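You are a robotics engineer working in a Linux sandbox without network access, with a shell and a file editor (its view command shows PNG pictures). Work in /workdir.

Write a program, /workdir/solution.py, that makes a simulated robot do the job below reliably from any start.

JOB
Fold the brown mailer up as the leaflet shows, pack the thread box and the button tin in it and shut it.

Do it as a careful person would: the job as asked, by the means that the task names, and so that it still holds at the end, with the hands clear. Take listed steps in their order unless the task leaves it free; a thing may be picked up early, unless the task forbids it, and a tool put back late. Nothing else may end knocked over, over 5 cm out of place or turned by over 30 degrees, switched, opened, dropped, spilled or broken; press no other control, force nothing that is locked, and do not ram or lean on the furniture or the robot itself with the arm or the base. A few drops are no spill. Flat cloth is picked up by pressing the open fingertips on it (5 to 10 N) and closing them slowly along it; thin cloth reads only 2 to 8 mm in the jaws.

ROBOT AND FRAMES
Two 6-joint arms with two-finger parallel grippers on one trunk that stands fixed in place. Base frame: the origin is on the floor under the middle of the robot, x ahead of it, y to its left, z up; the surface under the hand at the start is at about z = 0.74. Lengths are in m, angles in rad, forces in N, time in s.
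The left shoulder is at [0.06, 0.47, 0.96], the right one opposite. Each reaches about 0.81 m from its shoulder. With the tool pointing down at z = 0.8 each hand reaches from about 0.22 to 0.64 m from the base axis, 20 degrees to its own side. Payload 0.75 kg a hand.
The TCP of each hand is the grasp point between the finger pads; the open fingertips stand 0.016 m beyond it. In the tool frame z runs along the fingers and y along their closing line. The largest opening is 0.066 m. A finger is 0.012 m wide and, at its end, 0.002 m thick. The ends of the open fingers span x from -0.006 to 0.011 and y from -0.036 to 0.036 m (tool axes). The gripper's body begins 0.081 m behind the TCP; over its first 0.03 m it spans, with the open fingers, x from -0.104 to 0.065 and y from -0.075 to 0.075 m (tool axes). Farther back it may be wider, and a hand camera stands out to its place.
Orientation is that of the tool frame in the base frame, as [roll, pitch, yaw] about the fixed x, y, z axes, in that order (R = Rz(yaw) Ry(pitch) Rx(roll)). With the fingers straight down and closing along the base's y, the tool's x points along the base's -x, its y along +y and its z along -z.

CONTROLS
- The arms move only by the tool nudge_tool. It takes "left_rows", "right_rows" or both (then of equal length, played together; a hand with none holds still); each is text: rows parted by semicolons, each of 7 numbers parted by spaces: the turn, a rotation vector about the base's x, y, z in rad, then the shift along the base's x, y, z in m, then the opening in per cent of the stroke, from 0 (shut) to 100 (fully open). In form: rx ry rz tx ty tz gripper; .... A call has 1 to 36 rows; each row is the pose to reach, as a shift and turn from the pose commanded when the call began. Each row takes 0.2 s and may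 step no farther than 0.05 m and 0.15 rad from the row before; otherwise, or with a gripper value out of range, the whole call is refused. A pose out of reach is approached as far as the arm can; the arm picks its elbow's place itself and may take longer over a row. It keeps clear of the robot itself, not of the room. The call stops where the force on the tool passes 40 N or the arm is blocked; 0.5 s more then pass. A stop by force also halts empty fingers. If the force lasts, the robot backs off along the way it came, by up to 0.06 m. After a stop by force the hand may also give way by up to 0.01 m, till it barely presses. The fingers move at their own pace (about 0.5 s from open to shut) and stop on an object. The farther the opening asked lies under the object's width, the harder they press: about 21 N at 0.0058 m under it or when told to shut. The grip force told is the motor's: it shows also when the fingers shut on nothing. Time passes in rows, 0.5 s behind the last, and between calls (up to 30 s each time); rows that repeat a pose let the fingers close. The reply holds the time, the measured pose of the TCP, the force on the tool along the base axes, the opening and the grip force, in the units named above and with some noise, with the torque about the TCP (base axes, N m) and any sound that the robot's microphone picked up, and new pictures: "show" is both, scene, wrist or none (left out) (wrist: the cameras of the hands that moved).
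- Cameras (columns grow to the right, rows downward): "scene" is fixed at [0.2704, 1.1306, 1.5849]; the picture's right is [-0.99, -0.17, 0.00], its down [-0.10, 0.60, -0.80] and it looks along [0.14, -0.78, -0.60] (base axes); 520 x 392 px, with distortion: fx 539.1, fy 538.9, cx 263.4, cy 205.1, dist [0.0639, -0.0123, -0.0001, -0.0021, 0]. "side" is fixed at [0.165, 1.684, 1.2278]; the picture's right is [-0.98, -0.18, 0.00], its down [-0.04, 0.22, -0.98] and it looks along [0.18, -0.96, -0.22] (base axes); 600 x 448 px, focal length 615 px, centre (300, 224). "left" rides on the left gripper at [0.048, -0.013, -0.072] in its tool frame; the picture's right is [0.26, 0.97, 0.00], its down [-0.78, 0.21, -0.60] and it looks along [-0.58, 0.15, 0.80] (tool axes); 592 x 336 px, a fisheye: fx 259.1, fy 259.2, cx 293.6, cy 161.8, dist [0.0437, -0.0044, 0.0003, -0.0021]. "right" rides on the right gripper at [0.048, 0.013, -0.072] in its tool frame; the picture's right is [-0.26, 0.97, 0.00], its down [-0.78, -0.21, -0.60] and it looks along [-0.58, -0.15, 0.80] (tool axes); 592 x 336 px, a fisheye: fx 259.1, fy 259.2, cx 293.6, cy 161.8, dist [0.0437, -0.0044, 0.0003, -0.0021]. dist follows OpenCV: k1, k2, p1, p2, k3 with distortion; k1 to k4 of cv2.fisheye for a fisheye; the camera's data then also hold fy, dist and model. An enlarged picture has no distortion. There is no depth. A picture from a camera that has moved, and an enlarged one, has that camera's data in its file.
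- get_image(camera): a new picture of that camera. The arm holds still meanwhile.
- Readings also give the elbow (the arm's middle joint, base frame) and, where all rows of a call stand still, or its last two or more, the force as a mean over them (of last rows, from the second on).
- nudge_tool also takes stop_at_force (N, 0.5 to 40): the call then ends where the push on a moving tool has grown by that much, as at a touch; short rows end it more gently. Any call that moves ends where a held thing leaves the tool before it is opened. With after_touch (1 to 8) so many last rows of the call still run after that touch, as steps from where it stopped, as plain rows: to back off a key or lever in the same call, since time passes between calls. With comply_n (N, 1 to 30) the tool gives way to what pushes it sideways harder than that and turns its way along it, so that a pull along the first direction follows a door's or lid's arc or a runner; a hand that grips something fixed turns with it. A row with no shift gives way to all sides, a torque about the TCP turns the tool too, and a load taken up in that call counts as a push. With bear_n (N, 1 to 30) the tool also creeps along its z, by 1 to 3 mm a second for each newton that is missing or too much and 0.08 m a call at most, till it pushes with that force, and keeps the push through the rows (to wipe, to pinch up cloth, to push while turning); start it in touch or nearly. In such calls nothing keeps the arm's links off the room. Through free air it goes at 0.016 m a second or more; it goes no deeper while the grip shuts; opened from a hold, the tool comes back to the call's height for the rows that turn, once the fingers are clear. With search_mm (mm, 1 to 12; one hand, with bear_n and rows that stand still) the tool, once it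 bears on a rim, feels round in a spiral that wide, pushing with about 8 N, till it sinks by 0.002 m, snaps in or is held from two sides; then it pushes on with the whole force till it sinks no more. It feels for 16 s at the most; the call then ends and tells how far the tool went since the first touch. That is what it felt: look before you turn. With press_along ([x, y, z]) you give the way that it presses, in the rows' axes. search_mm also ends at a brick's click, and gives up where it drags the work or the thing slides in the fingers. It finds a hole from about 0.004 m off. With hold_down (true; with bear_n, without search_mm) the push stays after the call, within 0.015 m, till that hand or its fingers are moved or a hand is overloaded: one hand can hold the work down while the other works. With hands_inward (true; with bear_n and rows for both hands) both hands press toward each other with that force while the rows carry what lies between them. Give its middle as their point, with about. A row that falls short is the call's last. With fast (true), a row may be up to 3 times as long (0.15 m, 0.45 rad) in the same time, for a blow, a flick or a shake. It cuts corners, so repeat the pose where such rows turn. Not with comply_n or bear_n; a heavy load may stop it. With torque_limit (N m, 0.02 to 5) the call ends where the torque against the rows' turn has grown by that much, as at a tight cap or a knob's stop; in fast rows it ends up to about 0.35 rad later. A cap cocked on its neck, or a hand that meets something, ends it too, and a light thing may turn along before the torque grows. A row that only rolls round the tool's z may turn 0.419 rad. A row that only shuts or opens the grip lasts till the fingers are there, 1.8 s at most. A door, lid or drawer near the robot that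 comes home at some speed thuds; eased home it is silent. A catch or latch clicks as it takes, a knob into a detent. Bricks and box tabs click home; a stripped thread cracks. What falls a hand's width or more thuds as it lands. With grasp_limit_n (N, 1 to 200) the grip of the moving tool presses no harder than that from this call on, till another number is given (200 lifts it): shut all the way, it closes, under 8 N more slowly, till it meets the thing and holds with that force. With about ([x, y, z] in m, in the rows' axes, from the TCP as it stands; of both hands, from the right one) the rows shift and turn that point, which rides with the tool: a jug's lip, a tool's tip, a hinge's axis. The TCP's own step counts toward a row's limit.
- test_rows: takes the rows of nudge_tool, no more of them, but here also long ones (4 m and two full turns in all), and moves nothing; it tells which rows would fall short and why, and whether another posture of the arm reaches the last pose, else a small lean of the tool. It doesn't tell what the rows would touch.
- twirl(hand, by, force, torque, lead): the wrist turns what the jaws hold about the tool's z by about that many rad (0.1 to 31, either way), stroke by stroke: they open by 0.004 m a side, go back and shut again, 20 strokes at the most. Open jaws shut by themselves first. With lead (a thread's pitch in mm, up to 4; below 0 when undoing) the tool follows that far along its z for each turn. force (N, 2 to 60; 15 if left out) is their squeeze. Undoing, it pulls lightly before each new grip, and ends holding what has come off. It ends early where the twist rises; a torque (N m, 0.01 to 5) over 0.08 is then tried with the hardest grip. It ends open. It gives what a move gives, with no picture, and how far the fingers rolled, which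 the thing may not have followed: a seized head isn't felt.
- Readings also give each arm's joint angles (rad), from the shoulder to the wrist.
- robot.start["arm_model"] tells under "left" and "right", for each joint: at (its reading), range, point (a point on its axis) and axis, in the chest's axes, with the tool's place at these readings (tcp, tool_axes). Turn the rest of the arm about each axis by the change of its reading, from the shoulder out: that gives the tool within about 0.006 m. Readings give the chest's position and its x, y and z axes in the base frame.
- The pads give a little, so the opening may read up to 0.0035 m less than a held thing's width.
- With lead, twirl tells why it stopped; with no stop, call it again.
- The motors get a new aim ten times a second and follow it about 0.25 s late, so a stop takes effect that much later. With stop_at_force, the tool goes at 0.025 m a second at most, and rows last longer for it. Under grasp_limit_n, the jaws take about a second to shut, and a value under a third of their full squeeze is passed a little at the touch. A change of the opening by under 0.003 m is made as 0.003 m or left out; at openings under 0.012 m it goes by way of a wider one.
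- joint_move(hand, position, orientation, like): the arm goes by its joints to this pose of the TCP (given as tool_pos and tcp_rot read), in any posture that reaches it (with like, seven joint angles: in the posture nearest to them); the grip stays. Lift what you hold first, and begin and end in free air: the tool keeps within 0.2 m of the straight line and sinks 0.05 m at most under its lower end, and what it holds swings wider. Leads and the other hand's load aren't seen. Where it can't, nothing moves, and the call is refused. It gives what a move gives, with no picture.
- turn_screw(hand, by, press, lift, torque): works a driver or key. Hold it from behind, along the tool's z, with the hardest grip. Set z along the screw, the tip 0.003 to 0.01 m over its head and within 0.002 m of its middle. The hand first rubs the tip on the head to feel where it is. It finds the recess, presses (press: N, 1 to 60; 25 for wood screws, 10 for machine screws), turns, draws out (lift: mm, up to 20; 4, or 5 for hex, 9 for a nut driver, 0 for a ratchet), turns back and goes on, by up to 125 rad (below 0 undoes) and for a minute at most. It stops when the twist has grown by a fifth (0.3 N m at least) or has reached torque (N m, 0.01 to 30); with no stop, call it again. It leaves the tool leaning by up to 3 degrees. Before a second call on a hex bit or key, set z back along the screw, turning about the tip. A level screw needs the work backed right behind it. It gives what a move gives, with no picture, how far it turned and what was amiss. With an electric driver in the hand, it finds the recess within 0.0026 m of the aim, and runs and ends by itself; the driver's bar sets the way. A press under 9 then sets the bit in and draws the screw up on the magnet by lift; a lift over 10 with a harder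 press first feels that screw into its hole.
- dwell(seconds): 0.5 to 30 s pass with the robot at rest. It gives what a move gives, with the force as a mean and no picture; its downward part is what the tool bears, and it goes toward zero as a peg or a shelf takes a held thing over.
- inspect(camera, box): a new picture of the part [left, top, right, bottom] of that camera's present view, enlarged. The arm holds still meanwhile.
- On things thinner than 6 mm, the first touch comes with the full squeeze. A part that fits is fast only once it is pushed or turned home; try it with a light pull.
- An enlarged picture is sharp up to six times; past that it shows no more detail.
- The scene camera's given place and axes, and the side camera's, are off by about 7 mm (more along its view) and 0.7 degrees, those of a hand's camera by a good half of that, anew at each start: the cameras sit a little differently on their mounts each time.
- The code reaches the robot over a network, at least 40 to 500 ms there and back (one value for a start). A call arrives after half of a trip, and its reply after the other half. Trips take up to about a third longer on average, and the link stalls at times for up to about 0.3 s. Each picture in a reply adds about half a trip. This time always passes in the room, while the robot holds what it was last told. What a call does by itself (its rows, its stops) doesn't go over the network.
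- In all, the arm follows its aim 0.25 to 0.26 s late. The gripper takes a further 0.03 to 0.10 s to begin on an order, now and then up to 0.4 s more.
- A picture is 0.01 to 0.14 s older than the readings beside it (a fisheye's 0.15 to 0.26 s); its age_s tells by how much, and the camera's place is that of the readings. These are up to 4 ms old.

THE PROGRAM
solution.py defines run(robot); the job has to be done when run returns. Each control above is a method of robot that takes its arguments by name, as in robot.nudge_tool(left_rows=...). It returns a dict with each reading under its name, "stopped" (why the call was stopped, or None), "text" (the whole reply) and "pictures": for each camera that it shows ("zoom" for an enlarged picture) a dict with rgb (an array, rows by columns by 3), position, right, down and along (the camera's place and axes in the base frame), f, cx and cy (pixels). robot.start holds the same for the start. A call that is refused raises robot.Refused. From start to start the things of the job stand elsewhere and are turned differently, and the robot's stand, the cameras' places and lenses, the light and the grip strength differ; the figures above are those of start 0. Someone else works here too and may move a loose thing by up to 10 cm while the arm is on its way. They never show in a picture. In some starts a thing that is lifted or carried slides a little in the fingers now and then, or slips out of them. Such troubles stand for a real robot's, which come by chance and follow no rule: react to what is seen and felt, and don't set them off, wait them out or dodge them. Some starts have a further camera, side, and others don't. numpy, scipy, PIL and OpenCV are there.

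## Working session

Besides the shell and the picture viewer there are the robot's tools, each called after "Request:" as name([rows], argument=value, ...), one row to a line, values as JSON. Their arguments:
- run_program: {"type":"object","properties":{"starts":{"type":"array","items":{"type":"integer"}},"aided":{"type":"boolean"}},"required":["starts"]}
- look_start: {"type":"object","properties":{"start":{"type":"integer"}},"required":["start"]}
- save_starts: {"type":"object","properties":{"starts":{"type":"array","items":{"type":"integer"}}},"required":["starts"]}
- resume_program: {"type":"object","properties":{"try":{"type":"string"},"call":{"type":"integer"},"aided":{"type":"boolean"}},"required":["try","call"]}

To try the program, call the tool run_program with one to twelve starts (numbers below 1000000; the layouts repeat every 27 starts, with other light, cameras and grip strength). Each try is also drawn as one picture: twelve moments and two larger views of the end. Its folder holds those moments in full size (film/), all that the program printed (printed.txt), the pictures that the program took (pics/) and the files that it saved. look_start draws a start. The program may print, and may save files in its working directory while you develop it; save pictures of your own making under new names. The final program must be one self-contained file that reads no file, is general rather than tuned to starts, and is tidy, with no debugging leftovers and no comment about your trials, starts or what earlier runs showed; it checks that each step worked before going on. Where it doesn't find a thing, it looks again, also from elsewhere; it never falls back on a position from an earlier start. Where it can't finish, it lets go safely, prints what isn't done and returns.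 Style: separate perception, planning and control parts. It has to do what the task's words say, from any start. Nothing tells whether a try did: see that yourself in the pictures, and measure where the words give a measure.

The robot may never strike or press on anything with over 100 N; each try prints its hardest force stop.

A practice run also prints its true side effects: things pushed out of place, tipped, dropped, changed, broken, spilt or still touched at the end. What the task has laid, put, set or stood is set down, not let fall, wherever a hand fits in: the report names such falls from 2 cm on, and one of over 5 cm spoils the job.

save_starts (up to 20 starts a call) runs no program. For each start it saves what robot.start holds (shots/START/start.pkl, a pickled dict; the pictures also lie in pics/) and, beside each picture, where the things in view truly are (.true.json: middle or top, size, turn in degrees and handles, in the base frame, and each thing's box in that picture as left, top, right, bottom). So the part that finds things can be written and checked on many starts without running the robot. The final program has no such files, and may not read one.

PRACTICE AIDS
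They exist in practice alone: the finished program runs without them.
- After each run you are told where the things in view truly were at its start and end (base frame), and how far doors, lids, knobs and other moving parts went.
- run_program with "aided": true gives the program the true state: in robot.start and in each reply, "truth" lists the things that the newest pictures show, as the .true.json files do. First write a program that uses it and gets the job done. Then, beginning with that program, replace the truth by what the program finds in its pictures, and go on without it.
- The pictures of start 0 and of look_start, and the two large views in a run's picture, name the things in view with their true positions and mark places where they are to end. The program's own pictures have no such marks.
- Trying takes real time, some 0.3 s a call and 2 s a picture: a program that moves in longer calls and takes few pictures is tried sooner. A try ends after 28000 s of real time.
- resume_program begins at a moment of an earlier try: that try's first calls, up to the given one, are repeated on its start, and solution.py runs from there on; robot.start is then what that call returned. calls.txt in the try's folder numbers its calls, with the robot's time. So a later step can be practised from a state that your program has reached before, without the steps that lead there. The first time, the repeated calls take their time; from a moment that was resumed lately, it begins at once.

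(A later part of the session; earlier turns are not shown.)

```bash
cd /workdir && ls runs | tail -20 && wc -l src/*.py solution.py && cat exp.py
```

```text
068_start13
068_start14
068_start15
068_start2
068_start4
068_start5
068_start6
068_start9
069_start10
069_start13
069_start15
069_start16
069_start17
069_start18
069_start2
069_start4
069_start6
069_start9
070_start13
071_start13
    96 src/a_geometry.py
   274 src/b_models.py
   390 src/c_perception.py
   222 src/d_planning.py
   272 src/e_control.py
   432 src/f_skills.py
   335 src/g_job.py
  2153 solution.py
  4174 total
def experiment(job): go(job)
```

Request:
run_program(starts=[4,9,10,11,19,21,22,24,25,26], aided=true)

```text
start 4: the program ran to its end; ended at 995 s after 515 calls; force stops 0; side effects: none; picture: runs/072_start4/film.png
truly, at the start (base frame, m): brown mailer middle [0.24, 0.123, 0.741], turned -111.0 degrees; thread box middle [0.361, -0.181, 0.753], turned -95.0 degrees; brown mailer inside top [0.244, 0.122, 0.743], turned -111.0 degrees; button tin middle [0.276, -0.179, 0.752], turned -81.0 degrees; goods tray middle [0.321, -0.181, 0.746], turned -91.0 degrees; brown mailer left back ear middle [0.352, 0.196, 0.741], turned to 0.0 degrees (shut 90.0, open 0.0); brown mailer left lid wing middle [0.425, 0.159, 0.741], turned to 0.0 degrees (shut 90.0, open 0.0); brown mailer back wall middle [0.316, 0.095, 0.741], turned to -0.0 degrees (shut 90.0, open 0.0); brown mailer left outer wall middle [0.281, 0.234, 0.741], turned to -0.0 degrees (shut 90.0, open 0.0); brown mailer right lid wing middle [0.356, -0.025, 0.741], turned to 0.0 degrees (shut 90.0, open 0.0); brown mailer lid middle [0.39, 0.067, 0.741], turned to -0.0 degrees (shut 90.0, open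 0.0); brown mailer left wall top middle [0.293, 0.264, 0.741], turned to -0.0 degrees (shut 90.0, open 0.0); brown mailer left inner wall middle [0.304, 0.294, 0.741], turned to -0.0 degrees (shut 90.0, open 0.0); brown mailer tuck flap middle [0.461, 0.04, 0.741], turned to -0.0 degrees (shut 90.0, open 0.0); brown mailer right back ear middle [0.277, -0.005, 0.741], turned to 0.0 degrees (shut 90.0, open 0.0); brown mailer left front ear middle [0.203, 0.252, 0.741], turned to -0.0 degrees (shut 90.0, open 0.0)
truly, at the end (base frame, m): brown mailer middle [0.347, 0.085, 0.741], turned -90.0 degrees; thread box middle [0.352, 0.131, 0.752], turned 170.0 degrees; brown mailer inside top [0.351, 0.085, 0.743], turned -90.0 degrees; button tin middle [0.353, 0.063, 0.751], turned 161.0 degrees; brown mailer left wall top middle [0.347, 0.171, 0.8], turned to 93.7 degrees (shut 90.0, open 0.0); brown mailer left outer wall middle [0.347, 0.174, 0.771], turned to 89.5 degrees (shut 90.0, open 0.0); brown mailer left lid wing middle [0.348, 0.163, 0.777], turned to 89.0 degrees (shut 90.0, open 0.0); brown mailer left inner wall middle [0.347, 0.167, 0.771], turned to 85.6 degrees (shut 90.0, open 0.0); brown mailer left front ear middle [0.317, 0.171, 0.77], turned to 89.4 degrees (shut 90.0, open 0.0); brown mailer left back ear middle [0.375, 0.171, 0.769], turned to 89.5 degrees (shut 90.0, open 0.0); goods tray middle [0.321, -0.181, 0.746], turned -91.0 degrees; brown mailer lid middle [0.347, 0.085, 0.798], turned to 91.4 degrees (shut 90.0, open 0.0); brown mailer back wall middle [0.398, 0.085, 0.771], turned to 91.3 degrees (shut 90.0, open 0.0); brown mailer front wall middle [0.295, 0.085, 0.771], turned to 89.1 degrees (shut 90.0, open 0.0); brown mailer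 tuck flap middle [0.298, 0.085, 0.77], turned to 88.2 degrees (shut 90.0, open 0.0); yellow t-shirt middle [0.583, -0.451, 0.772], its own corners (two of the hem, then the upper outer ends) [[0.504, -0.455, 0.741], [0.576, -0.447, 0.741], [0.632, -0.549, 0.741], [0.528, -0.374, 0.741]], the middle of its top edge [0.667, -0.473, 0.745], 21% lying open
truly, parts that move: brown mailer left back ear turns from 90 (shut) to 0 (open) degrees: 0 at the start, -32.8 to 160 on the way, 89.5 at the end; brown mailer left lid wing turns from 90 (shut) to 0 (open) degrees: 0 at the start, -0.3 to 150.2 on the way, 89 at the end; brown mailer back wall turns from 90 (shut) to 0 (open) degrees: -0 at the start, -0 to 149.6 on the way, 91.3 at the end; brown mailer left outer wall turns from 90 (shut) to 0 (open) degrees: -0 at the start, -0 to 90.4 on the way, 89.5 at the end; brown mailer right lid wing turns from 90 (shut) to 0 (open) degrees: 0 at the start, -6.8 to 146.1 on the way, 89 at the end; brown mailer lid turns from 90 (shut) to 0 (open) degrees: -0 at the start, -4 to 91.4 on the way, 91.4 at the end; brown mailer left wall top turns from 90 (shut) to 0 (open) degrees: -0 at the start, -0 to 98.2 on the way, 93.7 at the end; brown mailer left inner wall turns from 90 (shut) to 0 (open) degrees: -0 at the start, -0 to 110.2 on the way, 85.6 at the end
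step 20 DONE

start 9: the program ran to its end; ended at 1020 s after 448 calls; force stops 0; side effects: none; picture: runs/072_start9/film.png
truly, at the start (base frame, m): brown mailer middle [0.309, 0.093, 0.741], turned -107.0 degrees; thread box middle [0.452, -0.267, 0.753], turned -15.0 degrees; brown mailer inside top [0.312, 0.091, 0.743], turned -107.0 degrees; button tin middle [0.437, -0.351, 0.752], turned -1.0 degrees; brown mailer back wall middle [0.386, 0.069, 0.741], turned to -0.0 degrees (shut 90.0, open 0.0); goods tray middle [0.445, -0.306, 0.746], turned -11.0 degrees; brown mailer left outer wall middle [0.343, 0.205, 0.741], turned to -0.0 degrees (shut 90.0, open 0.0); brown mailer front wall middle [0.231, 0.116, 0.741], turned to 0.0 degrees (shut 90.0, open 0.0); brown mailer left back ear middle [0.416, 0.172, 0.741], turned to 0.0 degrees (shut 90.0, open 0.0); brown mailer right back ear middle [0.353, -0.034, 0.741], turned to 0.0 degrees (shut 90.0, open 0.0); brown mailer right outer wall middle [0.274, -0.02, 0.741], turned to -0.0 degrees (shut 90.0, open 0.0); brown mailer left wall top middle [0.353, 0.237, 0.741], turned to -0.0 degrees (shut 90.0, open 0.0); brown mailer lid middle [0.462, 0.045, 0.741], turned to -0.0 degrees (shut 90.0, open 0.0); brown mailer left front ear middle [0.264, 0.219, 0.741], turned to -0.0 degrees (shut 90.0, open 0.0); brown mailer left lid wing middle [0.491, 0.139, 0.741], turned to 0.0 degrees (shut 90.0, open 0.0); brown mailer right front ear middle [0.201, 0.013, 0.741], turned to -0.0 degrees (shut 90.0, open 0.0)
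truly, at the end (base frame, m): brown mailer middle [0.343, 0.082, 0.741], turned -86.0 degrees; thread box middle [0.344, 0.13, 0.752], turned 175.0 degrees; brown mailer inside top [0.347, 0.083, 0.743], turned -86.0 degrees; button tin middle [0.349, 0.063, 0.751], turned -58.0 degrees; brown mailer left wall top middle [0.337, 0.167, 0.801], turned to 87.3 degrees (shut 90.0, open 0.0); goods tray middle [0.445, -0.306, 0.746], turned -11.0 degrees; brown mailer left outer wall middle [0.336, 0.171, 0.771], turned to 89.5 degrees (shut 90.0, open 0.0); brown mailer left lid wing middle [0.338, 0.16, 0.777], turned to 89.0 degrees (shut 90.0, open 0.0); brown mailer left back ear middle [0.365, 0.169, 0.769], turned to 89.5 degrees (shut 90.0, open 0.0); brown mailer left inner wall middle [0.337, 0.164, 0.772], turned to 92.0 degrees (shut 90.0, open 0.0); brown mailer left front ear middle [0.307, 0.165, 0.77], turned to 89.5 degrees (shut 90.0, open 0.0); brown mailer lid middle [0.343, 0.082, 0.798], turned to 91.4 degrees (shut 90.0, open 0.0); brown mailer back wall middle [0.394, 0.086, 0.771], turned to 91.3 degrees (shut 90.0, open 0.0); brown mailer tuck flap middle [0.294, 0.079, 0.77], turned to 88.2 degrees (shut 90.0, open 0.0); brown mailer front wall middle [0.291, 0.078, 0.771], turned to 89.1 degrees (shut 90.0, open 0.0); brown mailer right wall top middle [0.349, -0.003, 0.801], turned to 85.3 degrees (shut 90.0, open 0.0)
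truly, parts that move: brown mailer back wall turns from 90 (shut) to 0 (open) degrees: -0 at the start, -0 to 150.8 on the way, 91.3 at the end; brown mailer left outer wall turns from 90 (shut) to 0 (open) degrees: -0 at the start, -0 to 90.5 on the way, 89.5 at the end; brown mailer front wall turns from 90 (shut) to 0 (open) degrees: 0 at the start, 0 to 146.7 on the way, 89.1 at the end; brown mailer left back ear turns from 90 (shut) to 0 (open) degrees: 0 at the start, -37.9 to 153.9 on the way, 89.5 at the end; brown mailer right back ear turns from 90 (shut) to 0 (open) degrees: 0 at the start, -37.9 to 158.4 on the way, 89.5 at the end; brown mailer right outer wall turns from 90 (shut) to 0 (open) degrees: -0 at the start, -0 to 90.5 on the way, 89.5 at the end; brown mailer left wall top turns from 90 (shut) to 0 (open) degrees: -0 at the start, -0 to 98.1 on the way, 87.3 at the end; brown mailer lid turns from 90 (shut) to 0 (open) degrees: -0 at the start, -2.9 to 91.4 on the way, 91.4 at the end
step 20 DONE

start 10: the program ran to its end; ended at 990 s after 475 calls; force stops 0; side effects: none; picture: runs/072_start10/film.png
truly, at the start (base frame, m): brown mailer middle [0.298, 0.212, 0.741], turned -72.0 degrees; thread box middle [0.484, -0.131, 0.753], turned -102.0 degrees; brown mailer inside top [0.301, 0.214, 0.743], turned -72.0 degrees; button tin middle [0.4, -0.12, 0.752], turned -88.0 degrees; brown mailer back wall middle [0.375, 0.238, 0.741], turned to -0.0 degrees (shut 90.0, open 0.0); brown mailer right back ear middle [0.407, 0.136, 0.741], turned to 0.0 degrees (shut 90.0, open 0.0); brown mailer right outer wall middle [0.335, 0.1, 0.741], turned to -0.0 degrees (shut 90.0, open 0.0); brown mailer lid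 middle [0.45, 0.263, 0.741], turned to -0.0 degrees (shut 90.0, open 0.0); brown mailer right lid wing middle [0.481, 0.17, 0.741], turned to 0.0 degrees (shut 90.0, open 0.0); brown mailer left back ear middle [0.339, 0.34, 0.741], turned to 0.0 degrees (shut 90.0, open 0.0); brown mailer right wall top middle [0.345, 0.069, 0.741], turned to -0.0 degrees (shut 90.0, open 0.0); brown mailer front wall middle [0.221, 0.187, 0.741], turned to 0.0 degrees (shut 90.0, open 0.0); brown mailer left outer wall middle [0.26, 0.324, 0.741], turned to -0.0 degrees (shut 90.0, open 0.0); brown mailer right front ear middle [0.256, 0.085, 0.741], turned to -0.0 degrees (shut 90.0, open 0.0); brown mailer left lid wing middle [0.419, 0.357, 0.741], turned to 0.0 degrees (shut 90.0, open 0.0); brown mailer right inner wall middle [0.355, 0.039, 0.741], turned to -0.0 degrees (shut 90.0, open 0.0)
truly, at the end (base frame, m): brown mailer middle [0.341, 0.094, 0.741], turned -89.0 degrees; thread box middle [0.346, 0.14, 0.752], turned 171.0 degrees; brown mailer inside top [0.345, 0.094, 0.743], turned -89.0 degrees; button tin middle [0.348, 0.069, 0.751], turned -118.0 degrees; brown mailer left wall top middle [0.339, 0.179, 0.801], turned to 88.8 degrees (shut 90.0, open 0.0); brown mailer left outer wall middle [0.339, 0.182, 0.771], turned to 89.5 degrees (shut 90.0, open 0.0); brown mailer left lid wing middle [0.341, 0.171, 0.777], turned to 89.0 degrees (shut 90.0, open 0.0); brown mailer left inner wall middle [0.339, 0.175, 0.772], turned to 90.5 degrees (shut 90.0, open 0.0); brown mailer left back ear middle [0.368, 0.179, 0.769], turned to 89.5 degrees (shut 90.0, open 0.0); brown mailer left front ear middle [0.31, 0.178, 0.77], turned to 89.4 degrees (shut 90.0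, open 0.0); brown mailer lid middle [0.341, 0.094, 0.798], turned to 91.3 degrees (shut 90.0, open 0.0); brown mailer back wall middle [0.392, 0.095, 0.771], turned to 91.3 degrees (shut 90.0, open 0.0); brown mailer front wall middle [0.289, 0.093, 0.771], turned to 89.1 degrees (shut 90.0, open 0.0); brown mailer tuck flap middle [0.292, 0.093, 0.77], turned to 88.2 degrees (shut 90.0, open 0.0); goods tray middle [0.445, -0.126, 0.746], turned -98.0 degrees; yellow t-shirt middle [0.633, -0.401, 0.772], its own corners (two of the hem, then the upper outer ends) [[0.554, -0.405, 0.741], [0.626, -0.397, 0.741], [0.682, -0.499, 0.741], [0.578, -0.324, 0.741]], the middle of its top edge [0.717, -0.423, 0.745], 21% lying open
truly, parts that move: brown mailer back wall turns from 90 (shut) to 0 (open) degrees: -0 at the start, -0 to 151.7 on the way, 91.3 at the end; brown mailer right back ear turns from 90 (shut) to 0 (open) degrees: 0 at the start, -41.5 to 154.7 on the way, 89.5 at the end; brown mailer right outer wall turns from 90 (shut) to 0 (open) degrees: -0 at the start, -0 to 90.4 on the way, 89.5 at the end; brown mailer lid turns from 90 (shut) to 0 (open) degrees: -0 at the start, -3 to 91.4 on the way, 91.3 at the end; brown mailer right lid wing turns from 90 (shut) to 0 (open) degrees: 0 at the start, -9.9 to 154.1 on the way, 90.8 at the end; brown mailer left back ear turns from 90 (shut) to 0 (open) degrees: 0 at the start, -41.5 to 155.9 on the way, 89.5 at the end; brown mailer right wall top turns from 90 (shut) to 0 (open) degrees: -0 at the start, -0 to 98.3 on the way, 86.3 at the end; brown mailer front wall turns from 90 (shut) to 0 (open) degrees: 0 at the start, 0 to 146.4 on the way, 89.1 at the end
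step 20 DONE

start 11: the program ran to its end; ended at 988 s after 487 calls; force stops 0; side effects: none; picture: runs/072_start11/film.png
truly, at the start (base frame, m): brown mailer middle [0.342, 0.087, 0.741], turned -76.0 degrees; thread box middle [0.528, -0.209, 0.753], turned -62.0 degrees; brown mailer inside top [0.346, 0.088, 0.743], turned -76.0 degrees; button tin middle [0.455, -0.254, 0.752], turned -48.0 degrees; goods tray middle [0.494, -0.23, 0.746], turned -58.0 degrees; brown mailer right inner wall middle [0.387, -0.09, 0.741], turned to -0.0 degrees (shut 90.0, open 0.0); brown mailer right wall top middle [0.379, -0.059, 0.741], turned to -0.0 degrees (shut 90.0, open 0.0); brown mailer left outer wall middle [0.313, 0.201, 0.741], turned to -0.0 degrees (shut 90.0, open 0.0); brown mailer front wall middle [0.264, 0.067, 0.741], turned to 0.0 degrees (shut 90.0, open 0.0); brown mailer back wall middle [0.421, 0.107, 0.741], turned to -0.0 degrees (shut 90.0, open 0.0); brown mailer left front ear middle [0.238, 0.171, 0.741], turned to -0.0 degrees (shut 90.0, open 0.0); brown mailer left back ear middle [0.393, 0.211, 0.741], turned to 0.0 degrees (shut 90.0, open 0.0); brown mailer left wall top middle [0.305, 0.233, 0.741], turned to -0.0 degrees (shut 90.0, open 0.0); brown mailer right front ear middle [0.291, -0.037, 0.741], turned to -0.0 degrees (shut 90.0, open 0.0); brown mailer right outer wall middle [0.371, -0.027, 0.741], turned to -0.0 degrees (shut 90.0, open 0.0); brown mailer left inner wall middle [0.297, 0.264, 0.741], turned to -0.0 degrees (shut 90.0, open 0.0)
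truly, at the end (base frame, m): brown mailer middle [0.351, 0.091, 0.741], turned -93.0 degrees; thread box middle [0.359, 0.137, 0.752], turned 167.0 degrees; brown mailer inside top [0.355, 0.091, 0.743], turned -93.0 degrees; button tin middle [0.354, 0.071, 0.751], turned -58.0 degrees; brown mailer left wall top middle [0.355, 0.176, 0.801], turned to 89.2 degrees (shut 90.0, open 0.0); brown mailer left outer wall middle [0.355, 0.179, 0.771], turned to 89.5 degrees (shut 90.0, open 0.0); brown mailer left lid wing middle [0.356, 0.168, 0.777], turned to 89.0 degrees (shut 90.0, open 0.0); brown mailer left front ear middle [0.326, 0.177, 0.77], turned to 89.4 degrees (shut 90.0, open 0.0); brown mailer left inner wall middle [0.355, 0.172, 0.772], turned to 90.1 degrees (shut 90.0, open 0.0); brown mailer left back ear middle [0.383, 0.175, 0.769], turned to 89.5 degrees (shut 90.0, open 0.0); brown mailer lid middle [0.351, 0.091, 0.798], turned to 91.4 degrees (shut 90.0, open 0.0); goods tray middle [0.493, -0.23, 0.746], turned -58.0 degrees; brown mailer front wall middle [0.299, 0.093, 0.771], turned to 89.1 degrees (shut 90.0, open 0.0); brown mailer tuck flap middle [0.302, 0.093, 0.77], turned to 88.2 degrees (shut 90.0, open 0.0); brown mailer back wall middle [0.402, 0.088, 0.771], turned to 91.3 degrees (shut 90.0, open 0.0); brown mailer right wall top middle [0.347, 0.006, 0.801], turned to 82.2 degrees (shut 90.0, open 0.0)
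truly, parts that move: brown mailer right inner wall turns from 90 (shut) to 0 (open) degrees: -0 at the start, -0 to 111.9 on the way, 97.1 at the end; brown mailer right wall top turns from 90 (shut) to 0 (open) degrees: -0 at the start, -0 to 98.2 on the way, 82.2 at the end; brown mailer left outer wall turns from 90 (shut) to 0 (open) degrees: -0 at the start, -0 to 90.5 on the way, 89.5 at the end; brown mailer front wall turns from 90 (shut) to 0 (open) degrees: 0 at the start, 0 to 146.7 on the way, 89.1 at the end; brown mailer back wall turns from 90 (shut) to 0 (open) degrees: -0 at the start, -0 to 149.1 on the way, 91.3 at the end; brown mailer left front ear turns from 90 (shut) to 0 (open) degrees: -0 at the start, -23.6 to 163.3 on the way, 89.4 at the end; brown mailer left back ear turns from 90 (shut) to 0 (open) degrees: 0 at the start, -30.8 to 156 on the way, 89.5 at the end; brown mailer left wall top turns from 90 (shut) to 0 (open) degrees: -0 at the start, -0 to 97.6 on the way, 89.2 at the end
step 20 DONE

start 19: the program ran to its end; ended at 989 s after 489 calls; force stops 0; side effects: none; picture: runs/072_start19/film.png
truly, at the start (base frame, m): brown mailer middle [0.311, 0.051, 0.741], turned -98.0 degrees; thread box middle [0.447, -0.294, 0.753], turned -50.0 degrees; brown mailer inside top [0.315, 0.05, 0.743], turned -98.0 degrees; button tin middle [0.386, -0.353, 0.752], turned -36.0 degrees; brown mailer back wall middle [0.392, 0.039, 0.741], turned to -0.0 degrees (shut 90.0, open 0.0); brown mailer left back ear middle [0.405, 0.146, 0.741], turned to 0.0 degrees (shut 90.0, open 0.0); brown mailer front wall middle [0.231, 0.062, 0.741], turned to 0.0 degrees (shut 90.0, open 0.0); goods tray middle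 [0.418, -0.322, 0.746], turned -46.0 degrees; brown mailer left outer wall middle [0.328, 0.167, 0.741], turned to -0.0 degrees (shut 90.0, open 0.0); brown mailer right back ear middle [0.375, -0.067, 0.741], turned to 0.0 degrees (shut 90.0, open 0.0); brown mailer lid middle [0.47, 0.028, 0.741], turned to -0.0 degrees (shut 90.0, open 0.0); brown mailer right outer wall middle [0.295, -0.066, 0.741], turned to -0.0 degrees (shut 90.0, open 0.0); brown mailer left wall top middle [0.332, 0.2, 0.741], turned to -0.0 degrees (shut 90.0, open 0.0); brown mailer left front ear middle [0.248, 0.168, 0.741], turned to -0.0 degrees (shut 90.0, open 0.0); brown mailer left lid wing middle [0.484, 0.126, 0.741], turned to 0.0 degrees (shut 90.0, open 0.0); brown mailer right wall top middle [0.29, -0.099, 0.741], turned to -0.0 degrees (shut 90.0, open 0.0)
truly, at the end (base frame, m): brown mailer middle [0.345, 0.086, 0.741], turned -92.0 degrees; thread box middle [0.354, 0.132, 0.752], turned 169.0 degrees; brown mailer inside top [0.349, 0.086, 0.743], turned -92.0 degrees; button tin middle [0.352, 0.06, 0.751], turned -99.0 degrees; brown mailer left wall top middle [0.349, 0.171, 0.801], turned to 83.5 degrees (shut 90.0, open 0.0); goods tray middle [0.418, -0.322, 0.746], turned -46.0 degrees; brown mailer left outer wall middle [0.349, 0.174, 0.771], turned to 89.6 degrees (shut 90.0, open 0.0); brown mailer left lid wing middle [0.35, 0.163, 0.777], turned to 89.0 degrees (shut 90.0, open 0.0); brown mailer left inner wall middle [0.349, 0.167, 0.773], turned to 95.8 degrees (shut 90.0, open 0.0); brown mailer left front ear middle [0.32, 0.172, 0.77], turned to 89.5 degrees (shut 90.0, open 0.0); brown mailer left back ear middle [0.377, 0.17, 0.769], turned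 to 89.5 degrees (shut 90.0, open 0.0); brown mailer lid middle [0.346, 0.086, 0.798], turned to 91.4 degrees (shut 90.0, open 0.0); brown mailer front wall middle [0.293, 0.088, 0.771], turned to 89.1 degrees (shut 90.0, open 0.0); brown mailer tuck flap middle [0.296, 0.088, 0.77], turned to 88.2 degrees (shut 90.0, open 0.0); brown mailer back wall middle [0.396, 0.084, 0.771], turned to 91.3 degrees (shut 90.0, open 0.0); brown mailer right wall top middle [0.342, 0.001, 0.801], turned to 85.6 degrees (shut 90.0, open 0.0)
truly, parts that move: brown mailer back wall turns from 90 (shut) to 0 (open) degrees: -0 at the start, -0 to 149.4 on the way, 91.3 at the end; brown mailer left back ear turns from 90 (shut) to 0 (open) degrees: 0 at the start, -32 to 162.7 on the way, 89.5 at the end; brown mailer front wall turns from 90 (shut) to 0 (open) degrees: 0 at the start, 0 to 147.6 on the way, 89.1 at the end; brown mailer left outer wall turns from 90 (shut) to 0 (open) degrees: -0 at the start, -0 to 90.5 on the way, 89.6 at the end; brown mailer right back ear turns from 90 (shut) to 0 (open) degrees: 0 at the start, -32 to 159 on the way, 89.5 at the end; brown mailer lid turns from 90 (shut) to 0 (open) degrees: -0 at the start, -2.3 to 91.4 on the way, 91.4 at the end; brown mailer right outer wall turns from 90 (shut) to 0 (open) degrees: -0 at the start, -0 to 90.5 on the way, 89.5 at the end; brown mailer left wall top turns from 90 (shut) to 0 (open) degrees: -0 at the start, -0 to 95.6 on the way, 83.5 at the end
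step 20 DONE

start 21: the program ran to its end; ended at 935 s after 475 calls; force stops 0; side effects: none; picture: runs/072_start21/film.png
truly, at the start (base frame, m): brown mailer middle [0.354, 0.165, 0.741], turned -96.0 degrees; thread box middle [0.458, -0.237, 0.753], turned -174.0 degrees; brown mailer inside top [0.358, 0.164, 0.743], turned -96.0 degrees; button tin middle [0.443, -0.153, 0.752], turned -160.0 degrees; brown mailer front wall middle [0.274, 0.173, 0.741], turned to 0.0 degrees (shut 90.0, open 0.0); brown mailer right outer wall middle [0.342, 0.047, 0.741], turned to -0.0 degrees (shut 90.0, open 0.0); brown mailer right front ear middle [0.264, 0.066, 0.741], turned to -0.0 degrees (shut 90.0, open 0.0); brown mailer back wall middle [0.435, 0.157, 0.741], turned to -0.0 degrees (shut 90.0, open 0.0); brown mailer right wall top middle [0.339, 0.015, 0.741], turned to -0.0 degrees (shut 90.0, open 0.0); brown mailer right back ear middle [0.423, 0.05, 0.741], turned to 0.0 degrees (shut 90.0, open 0.0); brown mailer left front ear middle [0.286, 0.28, 0.741], turned to -0.0 degrees (shut 90.0, open 0.0); brown mailer left outer wall middle [0.366, 0.282, 0.741], turned to -0.0 degrees (shut 90.0, open 0.0); brown mailer right inner wall middle [0.336, -0.017, 0.741], turned to -0.0 degrees (shut 90.0, open 0.0); brown mailer left back ear middle [0.444, 0.264, 0.741], turned to 0.0 degrees (shut 90.0, open 0.0); brown mailer left wall top middle [0.369, 0.315, 0.741], turned to -0.0 degrees (shut 90.0, open 0.0); brown mailer lid middle [0.514, 0.149, 0.741], turned to -0.0 degrees (shut 90.0, open 0.0)
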